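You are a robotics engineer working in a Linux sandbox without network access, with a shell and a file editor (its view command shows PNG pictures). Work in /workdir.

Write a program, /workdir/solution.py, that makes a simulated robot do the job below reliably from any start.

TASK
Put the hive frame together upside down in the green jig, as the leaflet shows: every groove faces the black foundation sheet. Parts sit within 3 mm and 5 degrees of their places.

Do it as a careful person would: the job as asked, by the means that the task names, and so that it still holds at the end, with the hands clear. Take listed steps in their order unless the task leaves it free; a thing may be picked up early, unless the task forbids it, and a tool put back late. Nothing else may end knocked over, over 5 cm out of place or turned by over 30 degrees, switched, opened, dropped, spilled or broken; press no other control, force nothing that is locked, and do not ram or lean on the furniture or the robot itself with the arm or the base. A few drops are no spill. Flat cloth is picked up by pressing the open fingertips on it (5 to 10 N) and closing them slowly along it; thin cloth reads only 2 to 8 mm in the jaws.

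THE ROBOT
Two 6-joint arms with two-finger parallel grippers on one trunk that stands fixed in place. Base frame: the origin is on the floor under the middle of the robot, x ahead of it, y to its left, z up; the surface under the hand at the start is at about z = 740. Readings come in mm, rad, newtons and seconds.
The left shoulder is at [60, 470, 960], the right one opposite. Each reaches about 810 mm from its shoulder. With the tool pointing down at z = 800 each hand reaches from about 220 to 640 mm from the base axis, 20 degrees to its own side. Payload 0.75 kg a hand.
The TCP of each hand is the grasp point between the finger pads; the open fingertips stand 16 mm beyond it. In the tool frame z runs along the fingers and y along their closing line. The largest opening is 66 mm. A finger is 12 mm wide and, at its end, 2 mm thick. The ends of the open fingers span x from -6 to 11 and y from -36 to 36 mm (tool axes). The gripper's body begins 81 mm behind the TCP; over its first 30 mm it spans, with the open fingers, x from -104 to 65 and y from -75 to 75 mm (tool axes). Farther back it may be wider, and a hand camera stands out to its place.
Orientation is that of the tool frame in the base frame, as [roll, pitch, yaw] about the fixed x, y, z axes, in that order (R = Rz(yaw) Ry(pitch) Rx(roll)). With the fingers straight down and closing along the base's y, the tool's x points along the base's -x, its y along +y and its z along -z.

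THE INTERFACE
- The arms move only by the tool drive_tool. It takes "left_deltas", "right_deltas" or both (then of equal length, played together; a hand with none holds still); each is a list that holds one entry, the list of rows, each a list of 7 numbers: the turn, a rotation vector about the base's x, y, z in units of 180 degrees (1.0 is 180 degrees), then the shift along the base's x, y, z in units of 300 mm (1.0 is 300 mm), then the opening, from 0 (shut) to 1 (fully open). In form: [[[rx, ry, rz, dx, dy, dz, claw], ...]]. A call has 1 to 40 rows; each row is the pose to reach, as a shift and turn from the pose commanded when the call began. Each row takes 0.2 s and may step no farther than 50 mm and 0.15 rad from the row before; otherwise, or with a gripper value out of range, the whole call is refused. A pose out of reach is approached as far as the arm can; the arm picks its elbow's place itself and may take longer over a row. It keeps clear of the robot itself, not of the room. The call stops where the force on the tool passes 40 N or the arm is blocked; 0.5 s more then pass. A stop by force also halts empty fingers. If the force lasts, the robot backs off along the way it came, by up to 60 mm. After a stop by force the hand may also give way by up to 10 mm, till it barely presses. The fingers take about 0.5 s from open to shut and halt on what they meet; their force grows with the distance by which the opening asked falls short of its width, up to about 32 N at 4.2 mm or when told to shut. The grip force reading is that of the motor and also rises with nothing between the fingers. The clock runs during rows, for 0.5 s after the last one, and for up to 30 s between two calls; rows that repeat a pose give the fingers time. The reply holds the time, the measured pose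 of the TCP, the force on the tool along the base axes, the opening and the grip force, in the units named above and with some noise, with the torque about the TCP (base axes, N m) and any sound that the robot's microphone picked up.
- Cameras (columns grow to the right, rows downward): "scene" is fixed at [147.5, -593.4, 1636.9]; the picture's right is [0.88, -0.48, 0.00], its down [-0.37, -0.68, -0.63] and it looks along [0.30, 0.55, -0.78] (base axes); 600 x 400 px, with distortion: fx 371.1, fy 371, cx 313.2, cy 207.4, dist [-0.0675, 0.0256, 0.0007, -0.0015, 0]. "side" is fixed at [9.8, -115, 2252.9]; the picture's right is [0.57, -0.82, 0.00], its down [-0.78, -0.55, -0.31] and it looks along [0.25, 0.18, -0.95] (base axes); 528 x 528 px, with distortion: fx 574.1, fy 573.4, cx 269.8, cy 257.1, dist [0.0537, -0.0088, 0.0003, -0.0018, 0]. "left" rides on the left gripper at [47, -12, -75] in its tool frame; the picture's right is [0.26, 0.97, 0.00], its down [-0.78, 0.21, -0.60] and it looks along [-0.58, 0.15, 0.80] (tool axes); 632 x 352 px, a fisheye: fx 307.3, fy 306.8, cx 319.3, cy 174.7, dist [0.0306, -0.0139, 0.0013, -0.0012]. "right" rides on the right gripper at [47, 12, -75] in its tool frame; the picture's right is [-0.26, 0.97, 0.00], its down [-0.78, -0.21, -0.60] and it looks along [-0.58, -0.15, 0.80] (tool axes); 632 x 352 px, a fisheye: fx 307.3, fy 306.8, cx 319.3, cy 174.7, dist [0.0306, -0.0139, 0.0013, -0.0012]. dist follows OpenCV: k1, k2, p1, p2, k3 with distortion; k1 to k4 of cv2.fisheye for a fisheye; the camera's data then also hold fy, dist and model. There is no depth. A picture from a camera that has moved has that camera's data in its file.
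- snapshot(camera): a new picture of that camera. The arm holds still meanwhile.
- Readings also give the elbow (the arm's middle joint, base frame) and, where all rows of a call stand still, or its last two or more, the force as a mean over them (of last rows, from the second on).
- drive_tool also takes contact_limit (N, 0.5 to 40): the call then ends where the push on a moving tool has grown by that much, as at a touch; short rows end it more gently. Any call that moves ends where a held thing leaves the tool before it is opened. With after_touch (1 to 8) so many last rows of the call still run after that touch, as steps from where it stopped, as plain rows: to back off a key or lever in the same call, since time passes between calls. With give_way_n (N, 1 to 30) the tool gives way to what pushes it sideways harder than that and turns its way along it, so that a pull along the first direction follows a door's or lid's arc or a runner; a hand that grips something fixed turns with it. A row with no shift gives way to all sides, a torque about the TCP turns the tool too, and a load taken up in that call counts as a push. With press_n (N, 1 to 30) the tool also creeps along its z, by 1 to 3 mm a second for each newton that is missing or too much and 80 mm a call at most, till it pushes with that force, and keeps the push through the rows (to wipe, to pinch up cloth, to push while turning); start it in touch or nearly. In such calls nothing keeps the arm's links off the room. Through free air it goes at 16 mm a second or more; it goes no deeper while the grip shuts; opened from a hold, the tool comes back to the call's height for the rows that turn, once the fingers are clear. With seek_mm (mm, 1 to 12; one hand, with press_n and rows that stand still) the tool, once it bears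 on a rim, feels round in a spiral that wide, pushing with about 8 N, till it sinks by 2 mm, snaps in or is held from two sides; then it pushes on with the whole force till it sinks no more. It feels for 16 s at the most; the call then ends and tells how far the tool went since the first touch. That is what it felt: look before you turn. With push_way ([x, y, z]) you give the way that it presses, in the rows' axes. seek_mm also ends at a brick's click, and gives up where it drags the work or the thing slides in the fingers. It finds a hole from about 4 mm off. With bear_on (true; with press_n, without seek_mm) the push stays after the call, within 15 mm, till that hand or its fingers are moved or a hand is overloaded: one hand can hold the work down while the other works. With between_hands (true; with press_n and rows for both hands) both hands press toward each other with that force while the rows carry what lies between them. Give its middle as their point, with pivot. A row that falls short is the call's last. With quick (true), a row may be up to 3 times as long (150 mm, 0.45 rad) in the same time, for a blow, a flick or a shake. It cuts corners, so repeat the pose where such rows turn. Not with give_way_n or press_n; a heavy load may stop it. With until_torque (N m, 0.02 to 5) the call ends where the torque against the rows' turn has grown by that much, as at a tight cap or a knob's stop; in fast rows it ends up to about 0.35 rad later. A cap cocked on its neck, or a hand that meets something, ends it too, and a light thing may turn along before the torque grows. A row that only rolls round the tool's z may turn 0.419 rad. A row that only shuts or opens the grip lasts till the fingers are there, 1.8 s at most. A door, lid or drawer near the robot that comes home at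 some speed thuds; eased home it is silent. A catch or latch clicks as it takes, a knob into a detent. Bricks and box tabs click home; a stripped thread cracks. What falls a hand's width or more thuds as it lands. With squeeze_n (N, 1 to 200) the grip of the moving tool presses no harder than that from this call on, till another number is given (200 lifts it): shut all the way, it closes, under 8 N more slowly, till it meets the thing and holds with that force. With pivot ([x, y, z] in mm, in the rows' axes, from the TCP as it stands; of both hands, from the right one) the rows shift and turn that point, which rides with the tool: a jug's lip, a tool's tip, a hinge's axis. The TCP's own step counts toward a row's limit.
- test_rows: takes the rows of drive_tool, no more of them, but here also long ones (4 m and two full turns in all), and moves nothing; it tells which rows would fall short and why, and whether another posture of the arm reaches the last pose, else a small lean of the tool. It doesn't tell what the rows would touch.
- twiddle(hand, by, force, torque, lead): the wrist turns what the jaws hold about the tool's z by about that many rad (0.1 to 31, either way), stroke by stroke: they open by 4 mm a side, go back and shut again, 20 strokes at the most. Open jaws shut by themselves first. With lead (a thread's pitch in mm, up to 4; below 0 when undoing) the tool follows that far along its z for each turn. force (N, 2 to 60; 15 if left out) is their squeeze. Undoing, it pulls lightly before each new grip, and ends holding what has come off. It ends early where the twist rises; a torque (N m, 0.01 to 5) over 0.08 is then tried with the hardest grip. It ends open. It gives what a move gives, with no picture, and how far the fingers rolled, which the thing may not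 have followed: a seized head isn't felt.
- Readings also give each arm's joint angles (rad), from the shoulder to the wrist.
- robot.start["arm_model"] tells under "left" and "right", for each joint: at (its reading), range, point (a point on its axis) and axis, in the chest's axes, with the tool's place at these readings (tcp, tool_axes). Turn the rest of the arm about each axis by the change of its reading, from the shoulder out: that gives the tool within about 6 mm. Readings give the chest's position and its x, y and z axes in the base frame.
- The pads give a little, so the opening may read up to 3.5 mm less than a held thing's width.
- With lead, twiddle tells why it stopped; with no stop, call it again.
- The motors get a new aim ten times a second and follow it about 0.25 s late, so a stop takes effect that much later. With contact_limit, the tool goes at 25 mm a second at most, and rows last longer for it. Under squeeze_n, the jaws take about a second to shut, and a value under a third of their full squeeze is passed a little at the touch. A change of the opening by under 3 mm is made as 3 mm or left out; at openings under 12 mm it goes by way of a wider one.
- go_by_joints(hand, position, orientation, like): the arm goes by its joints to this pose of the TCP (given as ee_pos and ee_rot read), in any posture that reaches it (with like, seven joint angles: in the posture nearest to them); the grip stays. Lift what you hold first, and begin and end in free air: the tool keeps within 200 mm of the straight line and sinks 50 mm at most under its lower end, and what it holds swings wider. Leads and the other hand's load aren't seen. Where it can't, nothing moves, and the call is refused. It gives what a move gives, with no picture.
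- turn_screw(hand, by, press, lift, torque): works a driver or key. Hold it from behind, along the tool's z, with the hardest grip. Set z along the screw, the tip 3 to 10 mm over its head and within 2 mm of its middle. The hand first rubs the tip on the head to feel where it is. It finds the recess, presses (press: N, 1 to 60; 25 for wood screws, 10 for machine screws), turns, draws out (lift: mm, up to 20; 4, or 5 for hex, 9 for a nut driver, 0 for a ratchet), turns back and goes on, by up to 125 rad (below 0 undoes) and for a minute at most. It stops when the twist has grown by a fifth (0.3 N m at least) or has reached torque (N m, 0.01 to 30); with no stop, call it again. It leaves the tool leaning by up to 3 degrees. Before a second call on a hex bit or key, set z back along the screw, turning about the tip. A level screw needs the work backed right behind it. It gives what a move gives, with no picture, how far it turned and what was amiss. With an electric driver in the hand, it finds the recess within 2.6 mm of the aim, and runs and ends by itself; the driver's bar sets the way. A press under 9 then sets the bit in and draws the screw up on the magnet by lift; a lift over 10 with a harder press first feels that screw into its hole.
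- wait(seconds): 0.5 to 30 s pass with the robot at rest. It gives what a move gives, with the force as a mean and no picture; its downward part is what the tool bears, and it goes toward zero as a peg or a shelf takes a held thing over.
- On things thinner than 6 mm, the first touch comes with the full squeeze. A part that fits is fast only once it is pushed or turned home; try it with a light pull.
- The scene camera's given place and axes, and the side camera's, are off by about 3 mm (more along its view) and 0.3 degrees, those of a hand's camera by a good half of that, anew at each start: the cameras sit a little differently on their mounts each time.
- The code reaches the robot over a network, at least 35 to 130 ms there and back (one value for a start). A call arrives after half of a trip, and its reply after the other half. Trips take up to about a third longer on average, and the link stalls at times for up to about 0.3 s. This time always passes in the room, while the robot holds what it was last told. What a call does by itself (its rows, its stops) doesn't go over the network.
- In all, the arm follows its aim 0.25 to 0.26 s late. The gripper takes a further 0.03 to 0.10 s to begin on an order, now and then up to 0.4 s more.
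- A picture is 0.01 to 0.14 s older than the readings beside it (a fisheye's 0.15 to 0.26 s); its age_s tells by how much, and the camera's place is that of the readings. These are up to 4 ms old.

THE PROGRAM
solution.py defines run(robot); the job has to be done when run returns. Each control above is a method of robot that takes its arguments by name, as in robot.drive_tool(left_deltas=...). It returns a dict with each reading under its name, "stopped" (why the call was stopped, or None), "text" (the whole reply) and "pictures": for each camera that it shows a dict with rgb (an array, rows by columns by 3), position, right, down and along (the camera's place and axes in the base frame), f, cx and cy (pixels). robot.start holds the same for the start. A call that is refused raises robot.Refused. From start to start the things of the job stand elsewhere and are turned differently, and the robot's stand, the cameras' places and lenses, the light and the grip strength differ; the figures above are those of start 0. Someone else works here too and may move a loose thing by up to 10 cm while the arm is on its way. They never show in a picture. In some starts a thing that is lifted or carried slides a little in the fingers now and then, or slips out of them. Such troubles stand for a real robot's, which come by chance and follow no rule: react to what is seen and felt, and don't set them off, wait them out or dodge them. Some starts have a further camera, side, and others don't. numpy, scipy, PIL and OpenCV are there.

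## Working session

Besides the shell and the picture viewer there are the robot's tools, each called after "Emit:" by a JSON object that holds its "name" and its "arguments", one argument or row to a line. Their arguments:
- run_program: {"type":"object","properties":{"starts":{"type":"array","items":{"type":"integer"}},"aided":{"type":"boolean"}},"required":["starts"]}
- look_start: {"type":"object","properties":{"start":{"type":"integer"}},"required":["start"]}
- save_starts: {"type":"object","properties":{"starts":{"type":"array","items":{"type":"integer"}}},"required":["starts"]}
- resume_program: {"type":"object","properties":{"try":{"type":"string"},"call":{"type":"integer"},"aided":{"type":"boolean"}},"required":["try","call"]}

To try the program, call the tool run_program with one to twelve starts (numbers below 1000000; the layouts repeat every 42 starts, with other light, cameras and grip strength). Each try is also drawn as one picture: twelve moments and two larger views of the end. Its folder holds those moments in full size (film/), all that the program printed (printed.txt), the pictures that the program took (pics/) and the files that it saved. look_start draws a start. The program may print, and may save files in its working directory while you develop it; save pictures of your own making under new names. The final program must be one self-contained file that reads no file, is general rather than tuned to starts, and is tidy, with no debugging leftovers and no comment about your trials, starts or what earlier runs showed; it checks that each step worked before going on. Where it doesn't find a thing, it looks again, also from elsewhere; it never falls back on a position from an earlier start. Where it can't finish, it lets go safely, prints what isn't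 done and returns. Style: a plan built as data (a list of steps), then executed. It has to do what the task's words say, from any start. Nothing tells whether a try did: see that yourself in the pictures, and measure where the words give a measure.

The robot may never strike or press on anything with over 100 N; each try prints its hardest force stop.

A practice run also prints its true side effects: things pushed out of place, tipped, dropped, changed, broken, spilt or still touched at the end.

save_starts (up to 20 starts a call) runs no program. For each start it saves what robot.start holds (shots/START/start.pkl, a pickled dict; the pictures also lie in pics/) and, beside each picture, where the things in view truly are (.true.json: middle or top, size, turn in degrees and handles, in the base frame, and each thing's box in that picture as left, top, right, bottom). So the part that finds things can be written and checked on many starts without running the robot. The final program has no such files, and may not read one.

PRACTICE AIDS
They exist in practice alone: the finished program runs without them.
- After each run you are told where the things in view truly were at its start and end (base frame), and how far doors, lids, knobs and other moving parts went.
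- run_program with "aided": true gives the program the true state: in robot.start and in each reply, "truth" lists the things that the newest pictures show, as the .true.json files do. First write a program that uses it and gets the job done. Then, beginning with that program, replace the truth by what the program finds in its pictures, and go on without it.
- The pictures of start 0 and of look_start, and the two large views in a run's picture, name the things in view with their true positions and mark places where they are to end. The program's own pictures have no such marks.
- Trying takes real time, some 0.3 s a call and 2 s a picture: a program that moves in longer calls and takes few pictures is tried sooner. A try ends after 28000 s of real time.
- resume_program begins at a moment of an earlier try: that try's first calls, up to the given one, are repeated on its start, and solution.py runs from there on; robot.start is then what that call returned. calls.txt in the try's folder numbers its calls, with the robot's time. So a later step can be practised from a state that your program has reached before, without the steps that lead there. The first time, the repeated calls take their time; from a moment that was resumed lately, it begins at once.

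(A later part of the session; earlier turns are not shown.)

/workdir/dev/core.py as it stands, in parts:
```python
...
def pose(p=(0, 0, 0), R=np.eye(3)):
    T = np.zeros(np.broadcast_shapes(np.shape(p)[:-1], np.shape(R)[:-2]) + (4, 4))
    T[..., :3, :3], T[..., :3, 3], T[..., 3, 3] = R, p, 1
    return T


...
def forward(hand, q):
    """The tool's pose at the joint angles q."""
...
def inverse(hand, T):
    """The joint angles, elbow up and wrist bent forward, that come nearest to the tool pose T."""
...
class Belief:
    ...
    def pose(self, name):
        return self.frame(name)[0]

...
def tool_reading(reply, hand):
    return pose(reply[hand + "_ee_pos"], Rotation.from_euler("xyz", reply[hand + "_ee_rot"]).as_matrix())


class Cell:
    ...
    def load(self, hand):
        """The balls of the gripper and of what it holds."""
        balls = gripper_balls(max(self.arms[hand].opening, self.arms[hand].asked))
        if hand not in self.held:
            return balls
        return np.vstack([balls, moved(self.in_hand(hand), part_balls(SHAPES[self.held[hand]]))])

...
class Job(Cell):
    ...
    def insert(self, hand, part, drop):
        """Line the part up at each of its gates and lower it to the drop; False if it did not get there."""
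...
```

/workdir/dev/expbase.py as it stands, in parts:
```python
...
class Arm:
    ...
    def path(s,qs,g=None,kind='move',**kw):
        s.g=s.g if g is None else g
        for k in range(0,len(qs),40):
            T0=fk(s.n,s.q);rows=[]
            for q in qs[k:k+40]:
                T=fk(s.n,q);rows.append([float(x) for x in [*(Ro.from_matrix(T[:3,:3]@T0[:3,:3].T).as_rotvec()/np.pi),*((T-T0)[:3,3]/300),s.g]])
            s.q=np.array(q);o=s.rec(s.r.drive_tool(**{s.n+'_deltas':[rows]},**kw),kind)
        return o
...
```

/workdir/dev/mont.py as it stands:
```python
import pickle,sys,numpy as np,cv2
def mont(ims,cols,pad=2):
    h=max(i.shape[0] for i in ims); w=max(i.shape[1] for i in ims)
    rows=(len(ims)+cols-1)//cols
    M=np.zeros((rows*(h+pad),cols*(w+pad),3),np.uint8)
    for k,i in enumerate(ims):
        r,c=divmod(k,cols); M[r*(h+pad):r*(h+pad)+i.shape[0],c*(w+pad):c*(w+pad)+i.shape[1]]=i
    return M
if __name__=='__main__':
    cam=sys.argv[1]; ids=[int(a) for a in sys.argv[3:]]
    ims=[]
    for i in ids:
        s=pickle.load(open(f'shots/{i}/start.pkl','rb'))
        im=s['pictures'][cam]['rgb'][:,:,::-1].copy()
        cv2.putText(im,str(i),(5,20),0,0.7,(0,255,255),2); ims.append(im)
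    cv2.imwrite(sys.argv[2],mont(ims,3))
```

View /workdir/view/a.png

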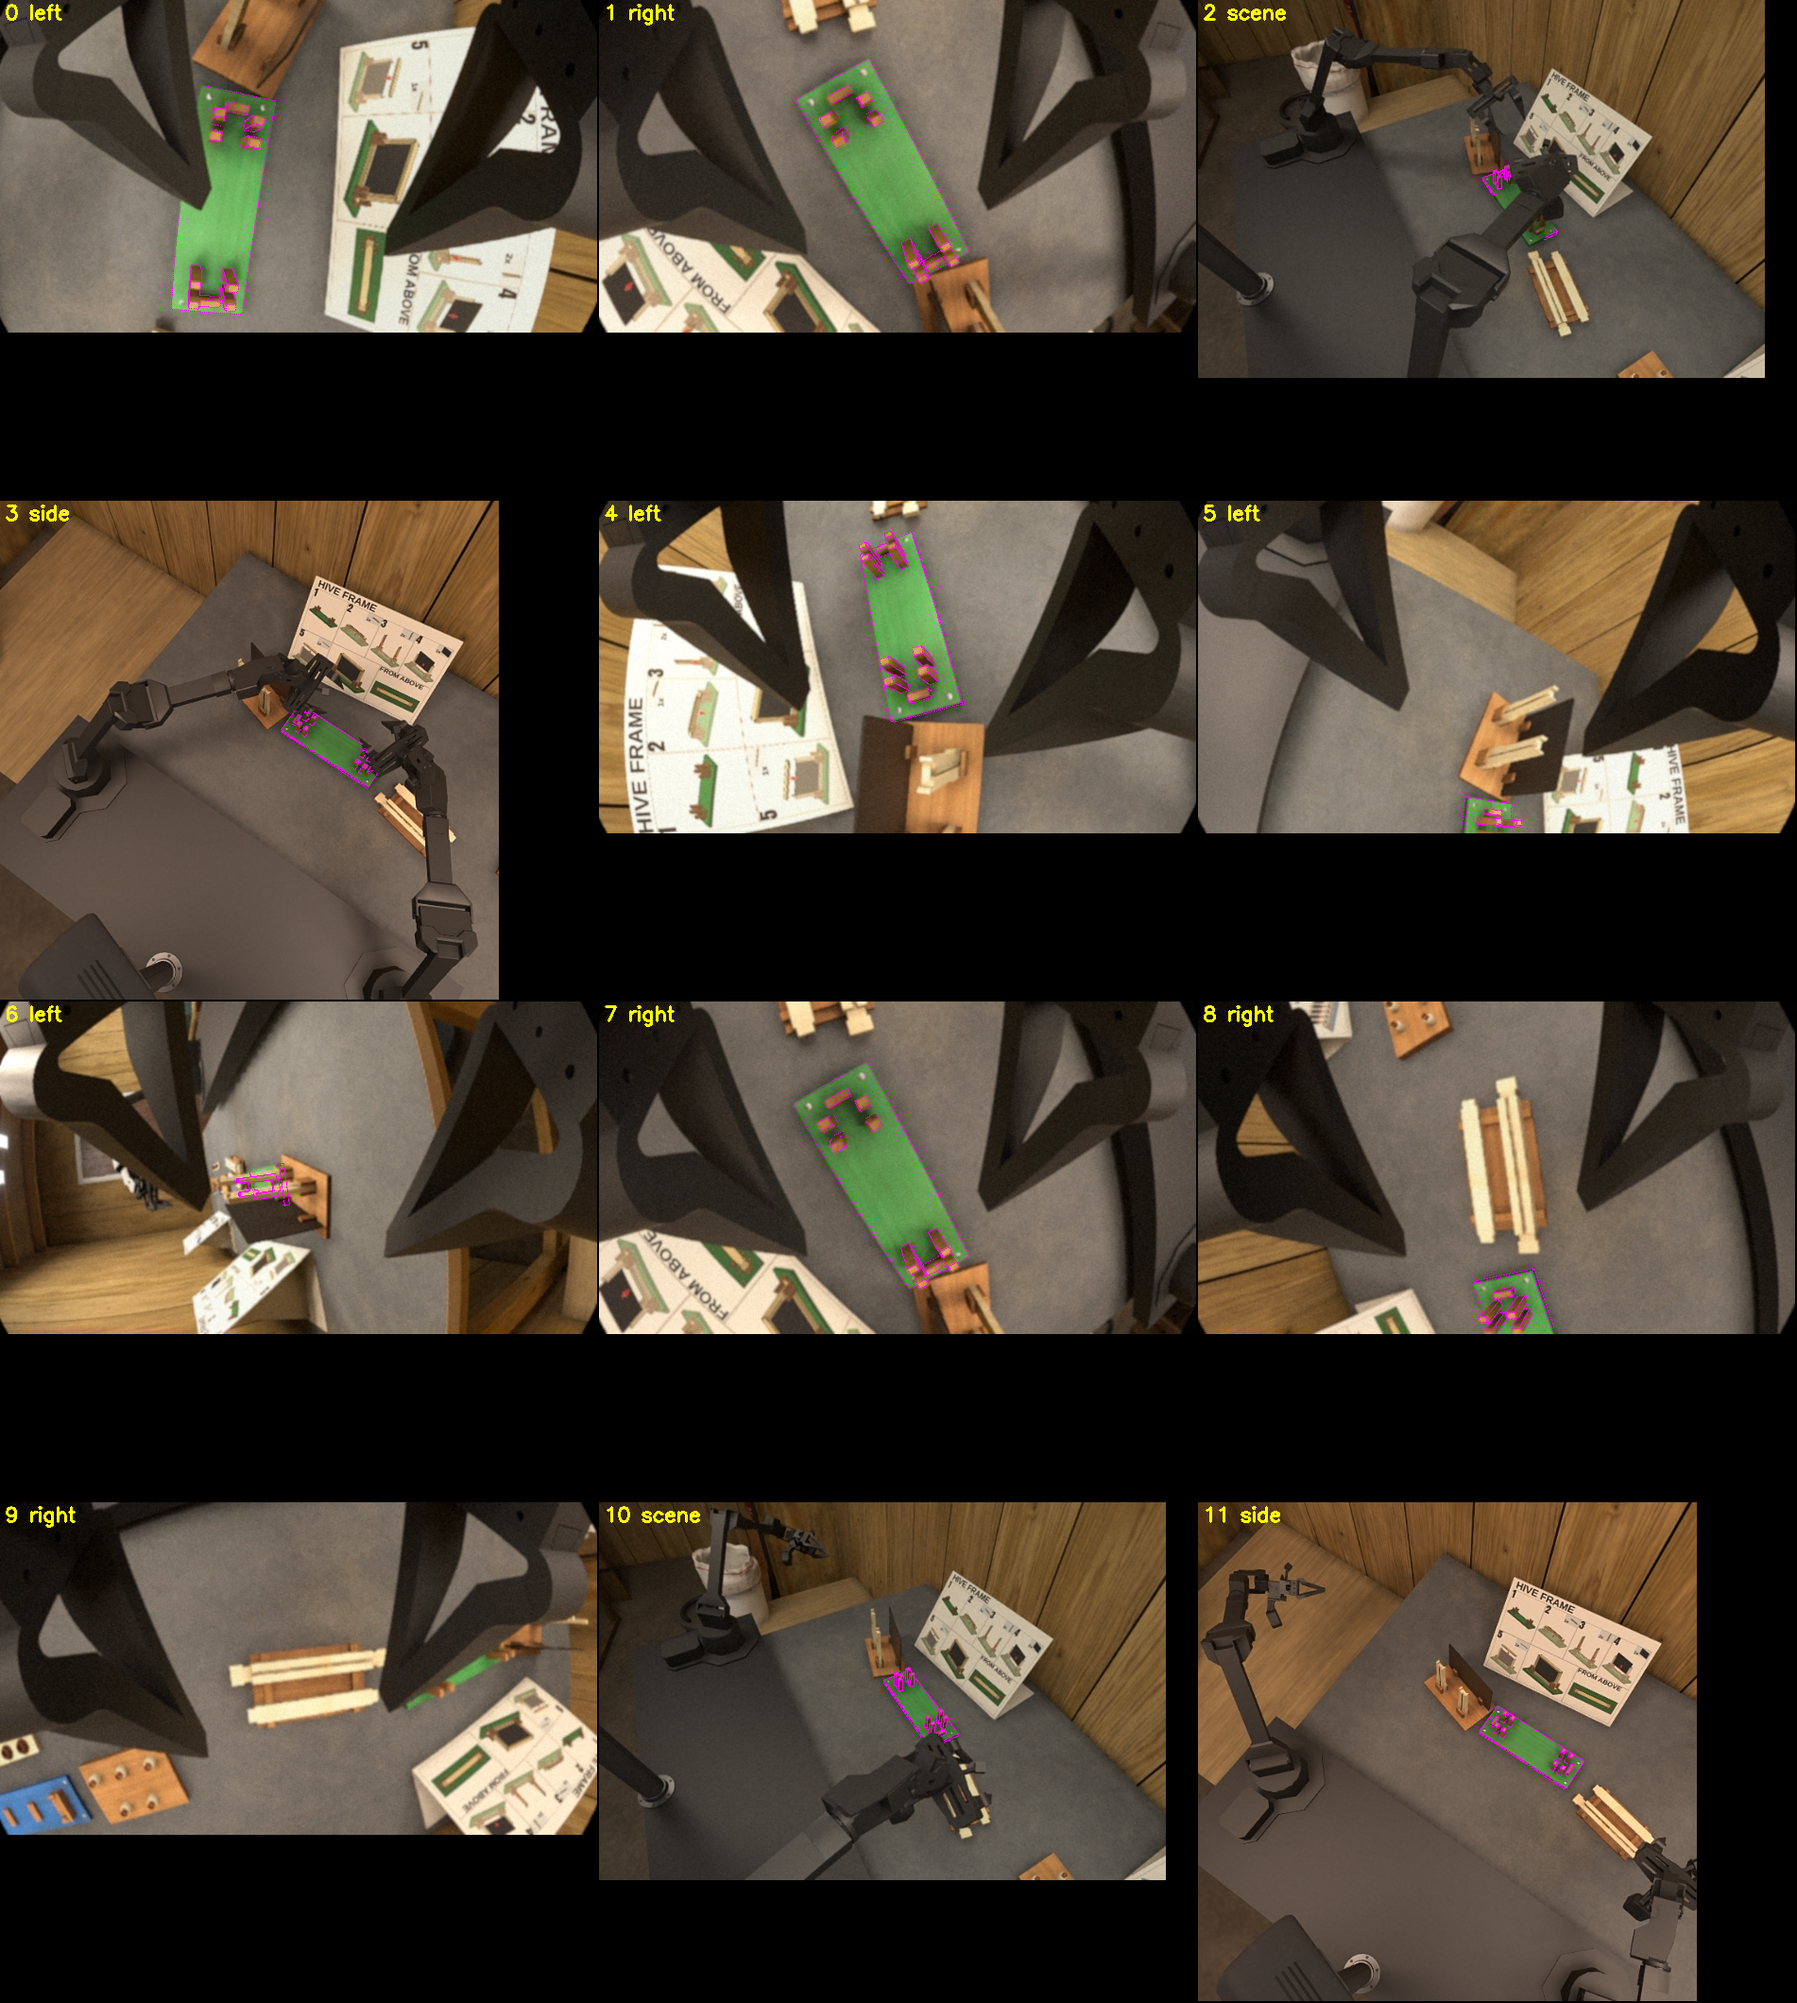

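```bash
cd /workdir && python3 dev/ov.py 12 view/a.png 1.5 2 12 13 14 15 16 19 24 26 29 30
```

```text
(no output)
```

View /workdir/view/a.png

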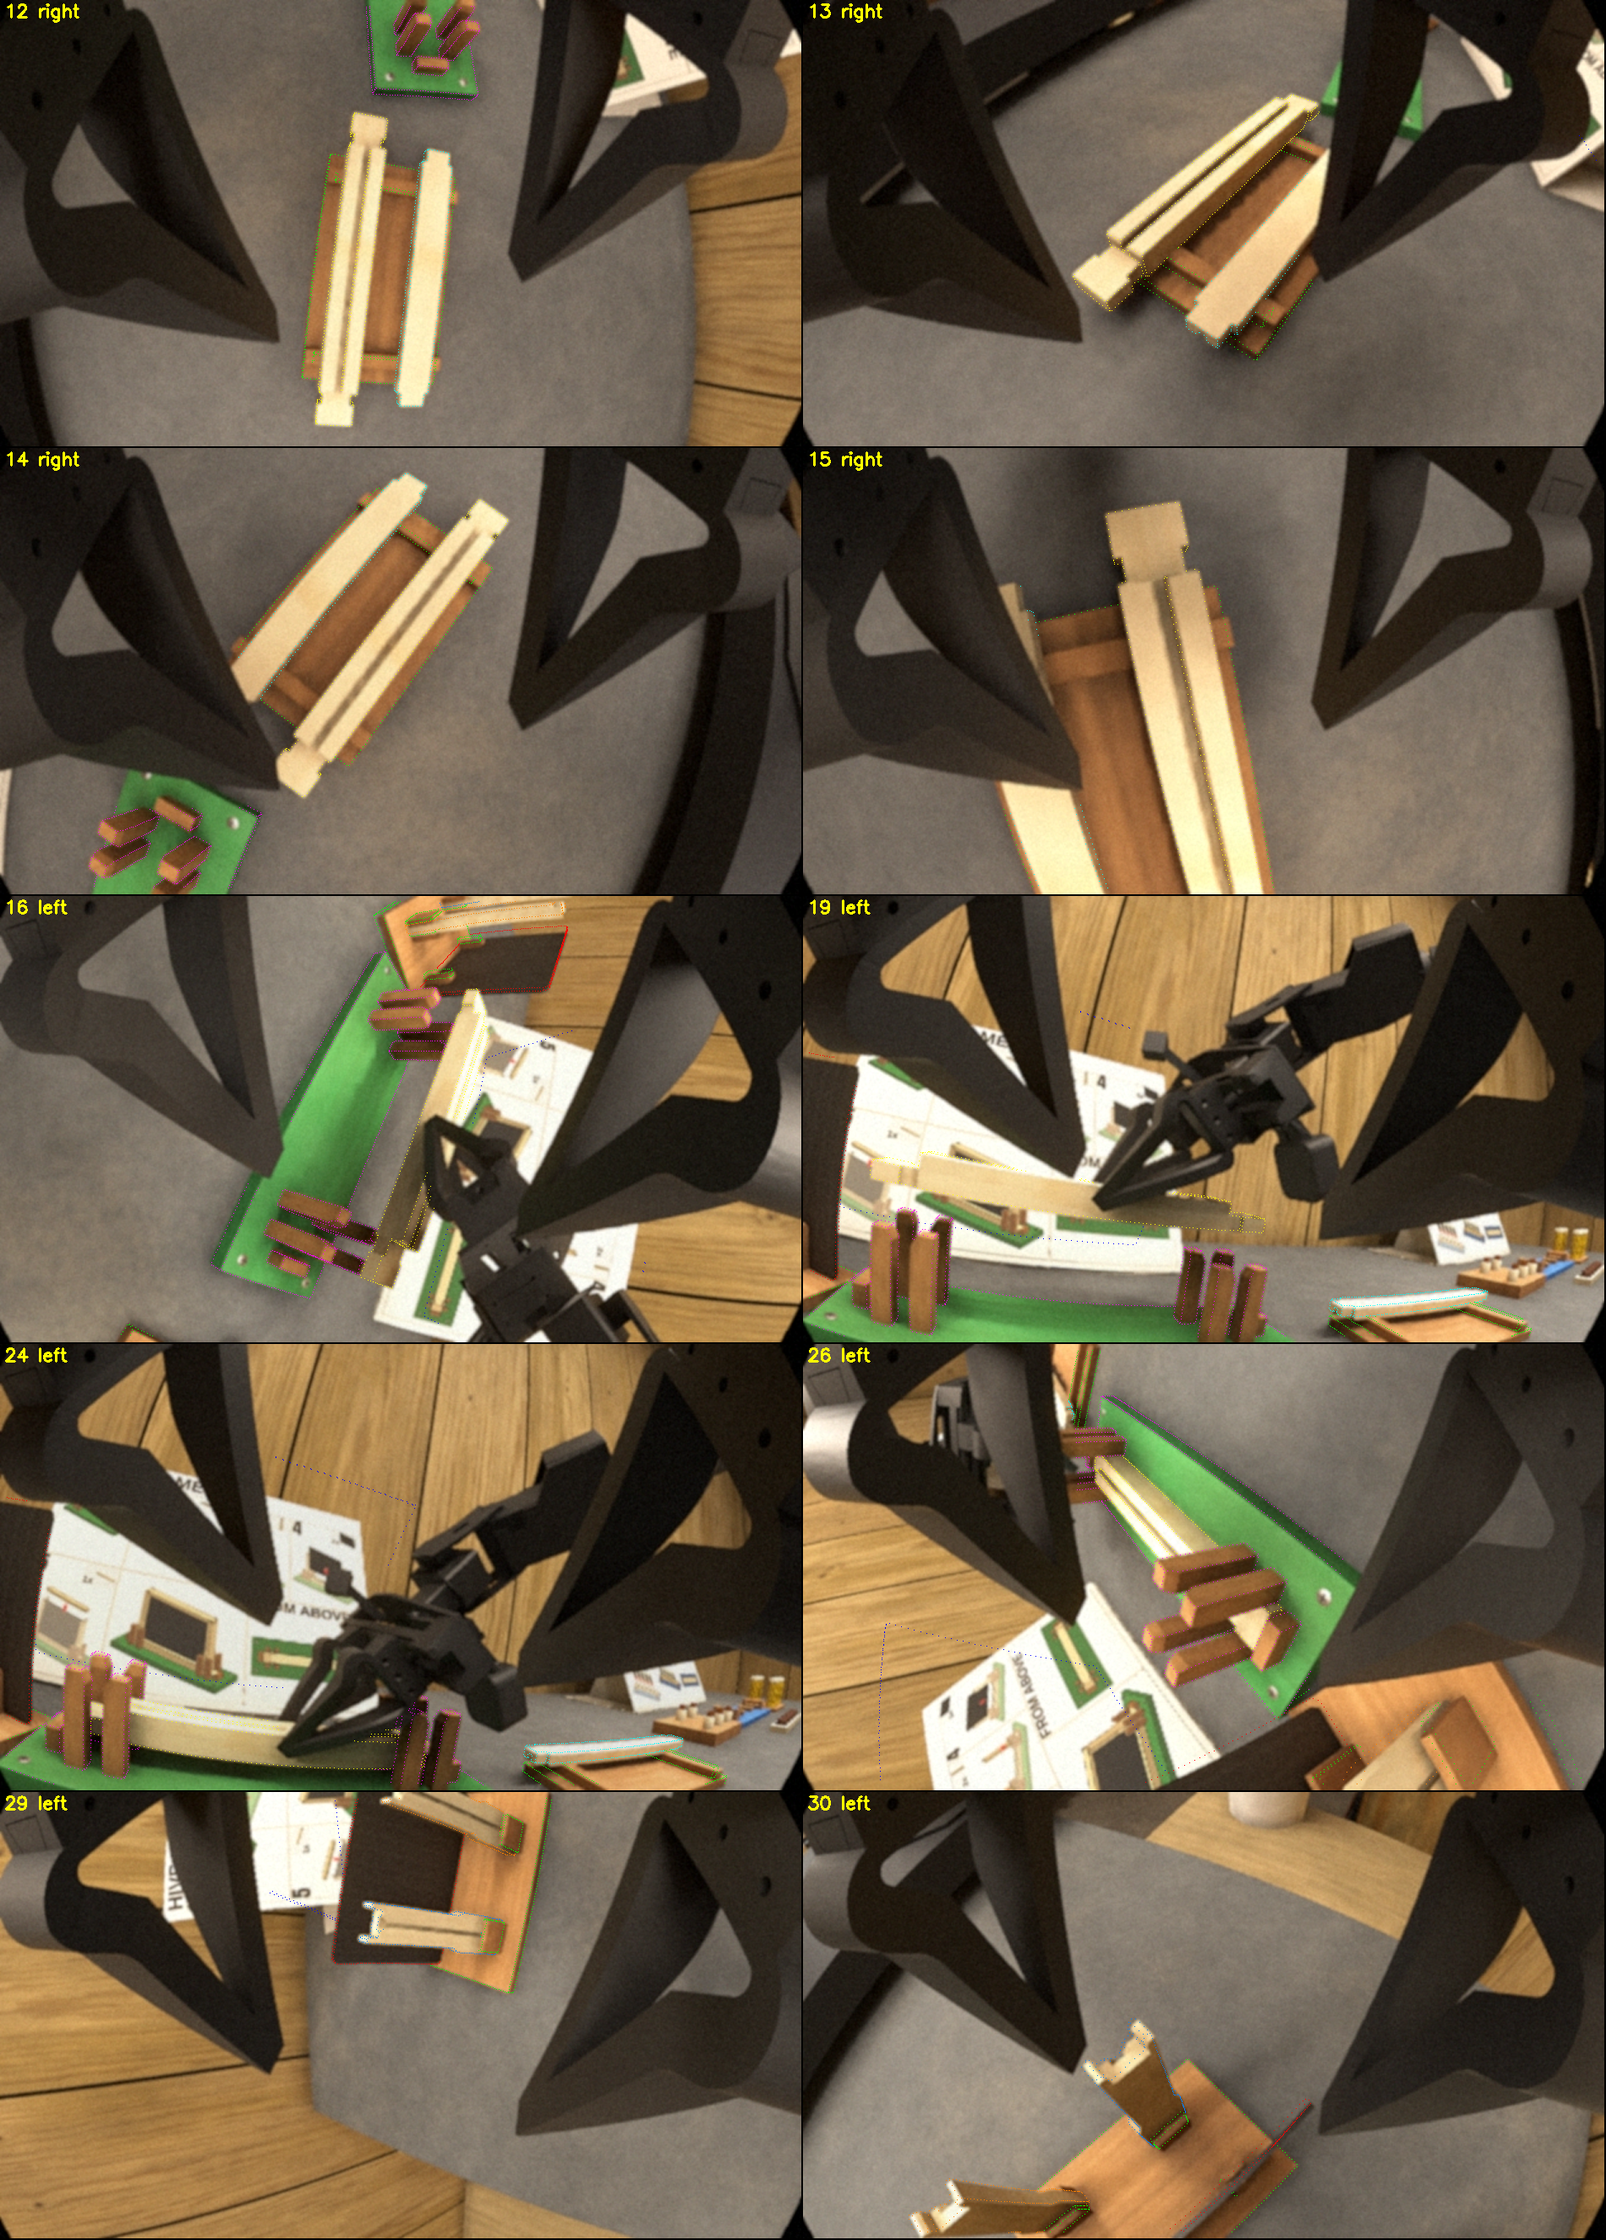

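```bash
cd /workdir && cat > dev/servo.py <<'EOF'
import sys,pickle,glob;sys.path.insert(0,'/workdir/dev')
from core import *
np.set_printoptions(precision=1,suppress=True,linewidth=220)
def moves(run):
    M=pickle.load(open(glob.glob(f'/workdir/runs/{int(run):03d}_*/mov.pkl')[0],'rb'));cmd={};out=[]
    for m in M:
        if m['name']=='go_by_joints':
            a=m['args'];h=a['hand'];cmd[h]=pose(a['position'],Rotation.from_euler('xyz',a['orientation']).as_matrix());Ts=cmd[h][None]
        elif m['name']=='drive_tool':
            h='left' if 'left_deltas' in m['args'] else 'right';r=np.array(m['args'][h+'_deltas'][0])
            Ts=pose(cmd[h][:3,3]+r[:,3:6]*300,Rotation.from_rotvec(r[:,:3]*np.pi).as_matrix()@cmd[h][:3,:3]);cmd[h]=Ts[-1]
        else: continue
        out.append(dict(call=m['call'],h=h,T=Ts,c=inverse(h,Ts),q=inverse(h,tool_reading(m['read'],h)),R=tool_reading(m['read'],h),read=m['read'],qr=np.delete(m['read'][h+'_joint angles'],2)))
    return out
if __name__=='__main__':
    last={}
    for m in moves(sys.argv[1]):
        h=m['h']
        if h in last and int(sys.argv[2])<=m['call']<=int(sys.argv[3]):
            l=last[h]
            print(m['call'],h[0],len(m['c']),'dc',(m['c'][-1]-l['c'][-1])*1e3,'dq',(m['q']-l['q'])*1e3,'q-c',(m['q']-m['c'][-1])*1e3,'dp',(m['R']-l['R'])[:3,3],'F',np.round(m['read'][h+'_wrist_force']))
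        last[h]=m
    print(last['right']['q'])
EOF
python3 dev/servo.py 12 28 79
```

```text
28 r 11 dc [-365.9  -34.3  617.9  551.3 -579.5 -180.4] dq [-362.4  -41.6  602.8  547.2 -573.  -169.4] q-c [ 0.3 23.5 -1.4 -9.1  3.   9.1] dp [  -2.5 -112.1 -103.1] F [10. -1. -6.]
30 r 4 dc [ 30.8  52.7 -26.1  19.3 -14.1  -7. ] dq [ 26.8  32.  -14.3  23.4 -14.8 -10.9] q-c [-3.7  2.8 10.4 -5.   2.3  5.2] dp [ 2.8 10.  -8.7] F [-7. -1.  5.]
31 r 3 dc [ 25.   35.5  -5.4  37.8 -28.7 -23.6] dq [ 23.   37.9  -5.9  34.8 -25.6 -28.2] q-c [-5.6  5.1  9.8 -7.9  5.4  0.6] dp [  1.1   8.1 -13. ] F [-8. -0.  4.]
32 r 4 dc [ 42.3  55.9 -16.6  63.7 -40.6 -34.1] dq [ 42.   53.8 -13.   69.6 -45.  -37.3] q-c [-5.9  3.  13.5 -2.   1.  -2.6] dp [  4.2  14.7 -17.6] F [-7. -1.  5.]
33 r 4 dc [0. 0. 0. 0. 0. 0.] dq [ 0.4  1.9 -3.4 -2.5 -0.1  6. ] q-c [-5.6  4.9 10.1 -4.5  1.   3.4] dp [ 0.7  0.  -0.3] F [-8.  0.  4.]
34 r 7 dc [   0.2 -133.6   16.9 -102.5   50.8  145.5] dq [  -1.  -107.5    7.3  -96.2   47.7  135.1] q-c [-6.8 30.9  0.6  1.9 -2.2 -7. ] dp [-2.1 -0.2 38. ] F [ 9.  0. -8.]
35 r 20 dc [  543.4   545.9 -1181.6  -351.9   205.    857.4] dq [  550.2   523.7 -1167.4  -355.2   212.8   864.1] q-c [ 0.   8.7 14.7 -1.5  5.6 -0.3] dp [ 85.2 300.   33. ] F [-17. -10.   2.]
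36 l 40 dc [ 1839.1  -506.6   -12.5 -2316.8  -145.8 -2116.2] dq [ 1836.   -505.4    -1.5 -2305.2  -142.3 -2117.2] q-c [-3.7  8.6  9.1  9.3  5.1  2.1] dp [ -73.9 -511.4  168.6] F [-6.  9. -3.]
37 l 28 dc [  296.    702.9  -360.6  -287.8  -456.6 -2695.6] dq [  297.9   703.   -351.8  -294.4  -459.7 -2682. ] q-c [-1.8  8.7 17.9  2.6  2.  15.8] dp [ -45.3 -287.7 -223. ] F [-5. 15.  4.]
39 l 27 dc [-184.1 -455.8 1021.8 -489.4  -13.2 3756.7] dq [-181.2 -431.6 1003.4 -490.1  -20.  3732. ] q-c [ 1.1 32.8 -0.5  1.8 -4.8 -8.9] dp [ 20.9 223.3 -16.5] F [ 4. -9. -7.]
41 l 6 dc [-176.  -190.7  199.6   74.6 -110.4 -542.6] dq [-176.  -198.2  202.2   69.7 -105.  -530.9] q-c [ 1.1 25.2  2.1 -3.1  0.6  2.9] dp [ 15.3 103.1  11.7] F [ 4. -8. -6.]
43 l 17 dc [ 212.6  323.  -481.   -76.8 -320.4 1703.9] dq [ 208.1  300.8 -468.3  -72.8 -324.3 1697.5] q-c [-3.3  3.  14.8  0.9 -3.3 -3.5] dp [ -35.3 -234.7  -33.9] F [-4.  9.  3.]
45 r 4 dc [-13.3  21.5  29.1  16.  -27.3 -30.9] dq [ -9.8  27.    4.7   7.5 -21.1 -23.2] q-c [ 3.5 14.2 -9.7 -9.9 11.8  7.4] dp [  4.4  -5.2 -17.4] F [1. 1. 4.]
46 r 3 dc [ 12.2 -28.    6.9   3.7  -5.5  -3.7] dq [  4.8  -2.5  17.    7.6 -15.5  -7.3] q-c [-3.9 39.7  0.4 -6.1  1.8  3.7] dp [-2.5  1.8 -3.2] F [18. 11. -5.]
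47 r 3 dc [ -0.6  -2.  -22.7  -6.4  10.9   6.2] dq [ -0.    1.4 -10.   -2.1   8.7   0.7] q-c [-3.4 43.2 13.1 -1.8 -0.4 -1.8] dp [0.3 0.6 2.2] F [ 2.  2. -7.]
48 r 3 dc [-0.6 -3.1 17.3 -0.7 -0.   1.6] dq [ 0.4 -1.2  2.8 -2.5 -0.1  4.5] q-c [-2.4 45.1 -1.4 -3.6 -0.5  1.2] dp [-0.5 -0.4 -0.5] F [14.  9. -6.]
49 r 3 dc [ -9.9  -2.2 -16.9   5.3   0.   -6. ] dq [-6.6 -5.1 -3.2  3.7  2.9 -4.7] q-c [ 0.9 42.3 12.3 -5.1  2.4  2.5] dp [ 3.3 -2.1  4.7] F [12.  8. -7.]
50 r 3 dc [13.4 25.9 17.6 -5.7 -6.3  5.7] dq [  8.3  -1.5  13.5   0.1 -10.   -2. ] q-c [-4.2 14.9  8.1  0.7 -1.2 -5.3] dp [-4.2  2.8 -3.5] F [-6. -4.  0.]
52 r 3 dc [-11.2   1.8 -23.9  -1.1   9.2   3.4] dq [ -6.1   0.8 -13.8  -3.9   7.5   3.4] q-c [ 0.9 13.9 18.3 -2.1 -3.  -5.3] dp [ 4.  -2.   3.7] F [-14.  -8.   1.]
53 r 3 dc [11.7  1.4 18.9  5.9 -0.6  0.7] dq [10.5  0.5  8.1  0.1  1.   6.1] q-c [-0.2 13.   7.5 -7.9 -1.4  0.1] dp [-6.4  4.  -3.2] F [-7. -4.  1.]
54 r 3 dc [-14.8   1.  -19.6   1.8  -5.4  -8.2] dq [-13.1   2.5 -18.6   0.    3.3  -0.2] q-c [ 1.4 14.5  8.4 -9.7  7.3  8.1] dp [ 8.5 -4.3  4.9] F [-15. -10.   2.]
55 r 3 dc [ 13.8 -25.   27.3   1.8  -4.1  -4. ] dq [11.4 -2.3 15.3  1.5 -6.7 -7.1] q-c [-0.9 37.2 -3.6 -9.9  4.7  5.1] dp [-6.5  4.2 -3.6] F [16.  9. -4.]
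56 r 3 dc [-13.4  24.8 -16.9   0.5   5.3   5.6] dq [-12.    2.5  -9.8   4.    4.6   3.4] q-c [ 0.5 14.8  3.6 -6.4  4.1  2.8] dp [ 5.8 -4.4  2.2] F [-13.  -7.   2.]
57 r 3 dc [ 14.2 -25.1  22.9  -6.7  -6.4  -5.1] dq [ 13.4  -3.5  22.8  -2.8 -11.5  -2.8] q-c [-0.3 36.4  3.5 -2.6 -1.   5. ] dp [-7.7  3.9 -5.8] F [16. 10. -4.]
59 r 3 dc [-14.8  26.  -27.8   0.8  11.5   5. ] dq [-14.6   3.3 -23.8  -0.6  15.8   0. ] q-c [-0.1 13.7  7.6 -4.   3.3  0.1] dp [ 7.7 -4.9  5.8] F [-10.  -6.   2.]
60 r 3 dc [14.9 -0.7 23.3  5.  -9.3  1. ] dq [ 13.6  -1.6  15.4   1.6 -10.    2.3] q-c [-1.4 12.8 -0.3 -7.4  2.6  1.4] dp [-6.9  5.3 -4. ] F [-6. -4.  3.]
61 r 3 dc [-13.9   0.6 -21.1  -0.3   6.7  -4.9] dq [-9.8  2.2 -7.1  0.   3.6 -4.7] q-c [ 2.7 14.5 13.7 -7.2 -0.4  1.7] dp [ 4.7 -4.1  1. ] F [-14.  -8.   1.]
62 r 3 dc [ 11.9 -25.2   0.6  -0.3  -0.2   6.8] dq [ 6.5 -1.2 -7.9 -0.3  1.9  8.6] q-c [-2.7 38.4  5.1 -7.1  1.7  3.4] dp [-1.4  4.1  3.5] F [ 1.  0. -4.]
63 r 3 dc [-11.3  -0.2  23.   -0.1  -5.8  -8.1] dq [ -7.6  -1.   26.    3.4 -10.3 -14.1] q-c [ 1.  37.7  8.1 -3.7 -2.9 -2.6] dp [-0.1 -6.1 -7.9] F [12.  8. -6.]
64 r 3 dc [ 12.8   0.6 -29.9  -6.8  10.5  11.2] dq [  9.3   0.6 -29.5  -9.1  20.7  15.6] q-c [-2.5 37.7  8.5 -6.   7.4  1.8] dp [-1.7  6.3  8.5] F [ 1.  1. -5.]
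66 r 3 dc [-12.6   0.3  25.    8.4 -13.3  -8.4] dq [ -7.4  -0.3  14.7   4.6 -12.1  -8.7] q-c [ 2.6 37.1 -1.7 -9.9  8.6  1.4] dp [ 2.4 -4.4 -4.2] F [16. 10. -4.]
67 r 3 dc [ 11.4   0.5 -18.7   0.8   0.2   6.5] dq [ 5.8 -1.5 -3.4  3.4 -8.   4.3] q-c [-2.9 35.2 13.5 -7.3  0.5 -0.7] dp [-0.2  4.   2.7] F [-2. -1. -6.]
68 r 3 dc [-11.3  25.7   0.   -5.9  10.5  -5. ] dq [-6.8  0.9 -2.6  0.4  6.3 -7.4] q-c [ 1.5 10.5 10.9 -0.9 -3.8 -3.1] dp [ 2.1 -3.2  0.2] F [-12.  -6.   2.]
69 r 3 dc [12.2  0.9 18.1 -2.3  1.5  8.9] dq [ 4.3  3.5 13.4 -1.1  7.   8.1] q-c [-6.4 13.   6.3  0.2  1.7 -3.8] dp [-6.3 -0.2 -7.2] F [-5. -2.  2.]
70 r 3 dc [ -0.3 -25.9 -24.6  -1.4  -8.1  -5.6] dq [  1.9  -1.  -13.2  -2.1 -12.4  -3.2] q-c [-4.2 38.  17.7 -0.5 -2.6 -1.4] dp [4.5 2.8 5.3] F [ 9.  5. -6.]
71 r 3 dc [-10.8  -1.1  17.9   0.3   9.8   5. ] dq [-4.2  0.4 -3.9 -4.7 16.4  8.4] q-c [ 2.4 39.4 -4.1 -5.6  4.   2. ] dp [-0.5 -2.7  0.2] F [ 2.  2. -3.]
73 r 6 dc [  1.6  49.5   9.3  22.5 -34.1 -34.2] dq [ -1.   25.6   4.5  16.4 -22.1 -29.2] q-c [ -0.2  15.5  -8.9 -11.6  16.1   7. ] dp [  0.4   0.  -15.5] F [-4. -2.  4.]
74 r 5 dc [  1.8  28.6   3.9  15.8 -27.5 -25.5] dq [  4.3  26.7   6.   20.  -34.7 -30.1] q-c [ 2.3 13.7 -6.8 -7.4  8.8  2.4] dp [ -0.2   2.7 -16.2] F [2. 1. 4.]
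75 r 5 dc [ -0.7  32.1 -20.1  11.8 -17.6 -20.6] dq [ -1.4  24.6   6.8  15.9 -22.3 -26.1] q-c [ 1.7  6.2 20.1 -3.3  4.1 -3.1] dp [ -0.3  -1.2 -15.9] F [-14.  -8.   4.]
78 r 4 dc [0. 0. 0. 0. 0. 0.] dq [-0.7  1.1 -1.6  4.7  0.5 -6.9] q-c [  0.9   7.3  18.6   1.4   4.6 -10. ] dp [0.3 0.3 0.3] F [-7. -3.  2.]
79 r 8 dc [ -50.6 -165.3  164.8   15.4   30.1  -56.1] dq [ -50.  -129.4  143.9    6.4   23.8  -41.9] q-c [ 1.6 43.2 -2.4 -7.5 -1.7  4.1] dp [ -0.2 -32.9  32.3] F [18. 10. -6.]
[0.5 0.9 1.  0.8 1.  1.7]
```

```bash
cd /workdir && cat dev/exp4.py dev/exp5.py dev/exp6.py dev/f8.py dev/f9.py dev/f10.py
```

```text
def run(robot):
    try:
        L=Arm(robot,'left');R=Arm(robot,'right')
        R.go([330,-200,1050],DOWN)
        R.go([500,-70,960],frame([0,1,-.8],[0,1,1]));q0=R.q.copy()
        for k in range(8): R.goq(q0,hold=0,kind='zero')
        for k in range(3): R.goq(q0,hold=5,kind='zero5')
        q=q0.copy()
        for j,st in((0,.0015),(1,.003),(4,.002)):
            for s in [1]*10+[-1]*14:
                q[j]+=s*st;R.goq(q.copy(),hold=0,kind=f'ramp{j}')
    finally:
        pickle.dump(LOG,open('log.pkl','wb'));pickle.dump(MOV,open('mov.pkl','wb'))
def run(robot):
    try:
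        L=Arm(robot,'left');R=Arm(robot,'right')
        R.go([330,-200,1050],DOWN)
        R.go([540,-120,900],frame([1,0,-1],[1,0,1]))
        def step(kind,w=(0,0,0),d=(0,0,0)):
            o=robot.drive_tool(right_deltas=[[[*[float(x)/np.pi for x in w],*[float(x)/300 for x in d],1]]])
            MOV.append(dict(kind=kind,w=w,d=d,read={k:v for k,v in o.items() if k!='pictures'}))
        for ax in range(3):
            for s in [1]*24+[-1]*24: step(f't{ax}',d=np.eye(3)[ax]*.8*s)
        for ax in (0,2):
            for s in [1]*20+[-1]*20: step(f'r{ax}',w=np.eye(3)[ax]*.002*s)
    finally:
        pickle.dump(LOG,open('log.pkl','wb'));pickle.dump(MOV,open('mov.pkl','wb'))
def run(robot):
    rng=np.random.default_rng(1)
    try:
        L=Arm(robot,'left');R=Arm(robot,'right')
        R.go([330,-200,1050],DOWN)
        R.go([560,-100,900],frame([1,0,-1],[1,0,1]));q0=R.q.copy();T0=fk('right',q0)
        e=np.array([.012,-.03,-.025,.02,.02,.02]);b=np.array([.008,.018,.013,.012,.012,.012])
        for kind in('one','slow','dith','down','dithT'):
            for k in range(12):
                T=pose(T0[:3,3]+rng.uniform(-1.5,1.5,3),rot(rng.uniform(-.008,.008,3))@T0[:3,:3]);q=ik('right',T)
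                if kind=='one': qs=[q+1.5*e]*2+[q]*2
                if kind=='slow': qs=[q+1.5*e]*2+[q+e*t for t in(1,.6,.3,0,0)]
                if kind=='dith': qs=[q+b*t for t in(1.3,1.3,-1.1,-1.1,.9,.9,-.7,-.7,.5,-.3,0,0)]
                if kind=='down': qs=[ik('right',pose(T[:3,3]+[0,0,z],T[:3,:3])) for z in(30,30,20,10,0,0)]
                if kind=='dithT': qs=[q+b*t for t in(1,-1,.8,-.8,.6,-.6,.3,0)]
                R.path(qs,kind=kind)
    finally:
        pickle.dump(LOG,open('log.pkl','wb'));pickle.dump(MOV,open('mov.pkl','wb'))
exec(open('dev/f7.py').read().split("res=[]")[0])
# include the earlier ramps too
M=pickle.load(open('runs/008_start0/mov.pkl','rb'));n0=len(C);Q=list(Q)
for m in M:
    if m['kind'].startswith('ramp'): C.append(fk('right',m['q']));Q.append(ik('right',readpose(m['read'],'right')))
Q=np.array(Q);q0=np.array([ik('right',T) for T in C]);Rs=np.array([T[:3,:3] for T in C])
Jw=np.array([[(ik('right',pose(T[:3,3],rot(e*1e-4)@T[:3,:3]))-q)/1e-4 for e in np.eye(3)] for T,q in zip(C,q0)])
def score(Rq):
    w=Ro.from_matrix(Rq@Rs.transpose(0,2,1)).as_rotvec();d=(Q-q0-np.einsum('ni,nij->nj',w,Jw))[:,3:]*1e3
    return np.sqrt(d[:n0].var(0).sum()+d[n0:].var(0).sum())
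print('none',score(Rs))
O=Ro.create_group('O').as_matrix();res=[]
F=dict(q=lambda R,s:Ro.from_quat(rd(Ro.from_matrix(R).as_quat(),s)).as_matrix(),rv=lambda R,s:Ro.from_rotvec(rd(Ro.from_matrix(R).as_rotvec(),s)).as_matrix(),e=lambda R,s:Ro.from_euler('xyz',rd(Ro.from_matrix(R).as_euler('xyz'),s)).as_matrix())
import warnings;warnings.simplefilter('ignore')
for i,A in enumerate(O):
  for j,B in enumerate(O):
    for n,f in F.items():
      for s in((.005,.01) if n=='q' else (.01,np.radians(1),.02)):
        res.append((score(A.T@f(A@Rs@B,s)@B.T),n,s,i,j))
for r in sorted(res)[:6]: print(r)
M=pickle.load(open('runs/009_start0/mov.pkl','rb'))
for m,q in zip(M[-40:],q0[40:80]): print(m['read']['right_joint angles'],np.round(q,3).tolist())
exec(open('dev/f7.py').read().split("res=[]")[0])
q0=np.array([ik('right',T) for T in C]);Rs=np.array([T[:3,:3] for T in C])
Jw=np.array([[(ik('right',pose(T[:3,3],rot(e*1e-4)@T[:3,:3]))-q)/1e-4 for e in np.eye(3)] for T,q in zip(C,q0)])
def play(c,b):
    o=c.copy()
    for i in range(1,len(c)): o[i]=np.clip(o[i-1],c[i]-b,c[i]+b)
    return o
def score(Rq):
    w=Ro.from_matrix(Rq@Rs.transpose(0,2,1)).as_rotvec();c=(q0+np.einsum('ni,nij->nj',w,Jw))[:,3:];d=(Q[:,3:]-play(c,.003))*1e3
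    return np.sqrt(d.var(0).sum())
print('none',score(Rs))
rng=np.random.default_rng(0)
def gsb(a,b):
    a=a/np.linalg.norm(a,axis=1,keepdims=True);b=b-a*(a*b).sum(1,keepdims=True);b/=np.linalg.norm(b,axis=1,keepdims=True);return a,b
def cols(R,s,ph,i,j):
    a,b=gsb(rd(R[:,:,i]+ph[:3]*s,s),rd(R[:,:,j]+ph[3:]*s,s));O=np.zeros_like(R);O[:,:,i]=a;O[:,:,j]=b;k=3-i-j;O[:,:,k]=np.cross(O[:,:,(k+1)%3],O[:,:,(k+2)%3]);return O
F=dict(q=lambda R,s,ph:Ro.from_quat(rd(Ro.from_matrix(R).as_quat()+ph[:4]*s,s)).as_matrix(),rv=lambda R,s,ph:Ro.from_rotvec(rd(Ro.from_matrix(R).as_rotvec()+ph[:3]*s,s)).as_matrix(),e=lambda R,s,ph:Ro.from_euler('xyz',rd(Ro.from_matrix(R).as_euler('xyz')+ph[:3]*s,s)).as_matrix())
for i,j in((2,0),(2,1),(0,1)): F[f'c{i}{j}']=lambda R,s,ph,i=i,j=j:cols(R,s,ph,i,j)
for n,f in F.items():
    for s in(.005,.01,.0175,.02):
        best=min((score(f(Rs,s,rng.uniform(-.5,.5,6))) for _ in range(500)));print(n,s,round(best,2))
print(((Q-q0)*1e3)[:40].round())
import sys;sys.path.insert(0,'dev')
from expbase import *
from kin import readpose,joints
np.set_printoptions(precision=2,suppress=True,linewidth=200)
M=pickle.load(open(sys.argv[1]+'/mov.pkl','rb'))
for kind in dict.fromkeys(m['kind'] for m in M[4:]):
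    E=[]
    for m in M:
        if m['kind']!=kind: continue
        T=fk('right',m['q']);Tr=readpose(m['read'],'right')
        E.append(np.r_[(Tr-T)[:3,3],Ro.from_matrix(Tr[:3,:3]@T[:3,:3].T).as_rotvec()*1e3,(ik('right',Tr)-m['q'])*1e3])
    E=np.array(E[1:]);print(kind,'\n mean',E.mean(0),'\n std ',E.std(0))
```

```bash
cd /workdir && python3 -c "import matplotlib; print(matplotlib.__version__)"; cat > dev/plot.py <<'EOF'
import numpy as np,cv2
def plot(rows,fn,w=1500,h=170,lim=None):
    ims=[]
    for title,ys in rows:
        im=np.full((h,w,3),255,np.uint8);ys=np.atleast_2d(ys);lo,hi=(ys.min(),ys.max()) if lim is None else lim
        for k,y in enumerate(ys):
            p=np.c_[np.linspace(60,w-10,len(y)),h-10-(y-lo)/(hi-lo+1e-9)*(h-30)].astype(np.int32);c=[(0,0,220),(0,150,0),(220,0,0),(0,0,0)][k%4]
            cv2.polylines(im,[p],False,c,1,cv2.LINE_AA)
            for a in p: cv2.circle(im,tuple(map(int,a)),2,c,-1)
        cv2.putText(im,f'{title} [{lo:.1f},{hi:.1f}]',(5,14),0,.5,(0,0,0),1);ims.append(im)
    cv2.imwrite(fn,np.vstack(ims))
EOF
cat > dev/t.py <<'EOF'
import sys,pickle;sys.path.insert(0,'/workdir/dev')
from core import *
from plot import plot
M=pickle.load(open('runs/009_start0/mov.pkl','rb'))
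i0=next(i for i,m in enumerate(M) if m['kind']=='t0');T=forward('right',M[i0-1]['q']);Cs=[];Rs=[]
for m in M[i0:]:
    T=pose(T[:3,3]+m['d'],Rotation.from_rotvec(np.array(m['w'],float)).as_matrix()@T[:3,:3]);Cs.append(T);Rs.append(tool_reading(m['read'],'right'))
Cs=np.array(Cs);Rs=np.array(Rs);c=inverse('right',Cs);q=inverse('right',Rs)
rows=[(f'J{j+1}',np.array([c[:,j]-c[:,j].mean(),q[:,j]-q[:,j].mean()])*1e3) for j in range(6)]
rows+=[('rot err',Rotation.from_matrix(Rs[:,:3,:3]@Cs[:,:3,:3].transpose(0,2,1)).as_rotvec().T*1e3),('pos err',(Rs-Cs)[:,:3,3].T)]
plot(rows,'view/a.png',w=1800,h=220)
EOF
python3 dev/t.py
```

```text
Traceback (most recent call last):
  File "<string>", line 1, in <module>
    import matplotlib; print(matplotlib.__version__)
    ^^^^^^^^^^^^^^^^^
ModuleNotFoundError: No module named 'matplotlib'
```

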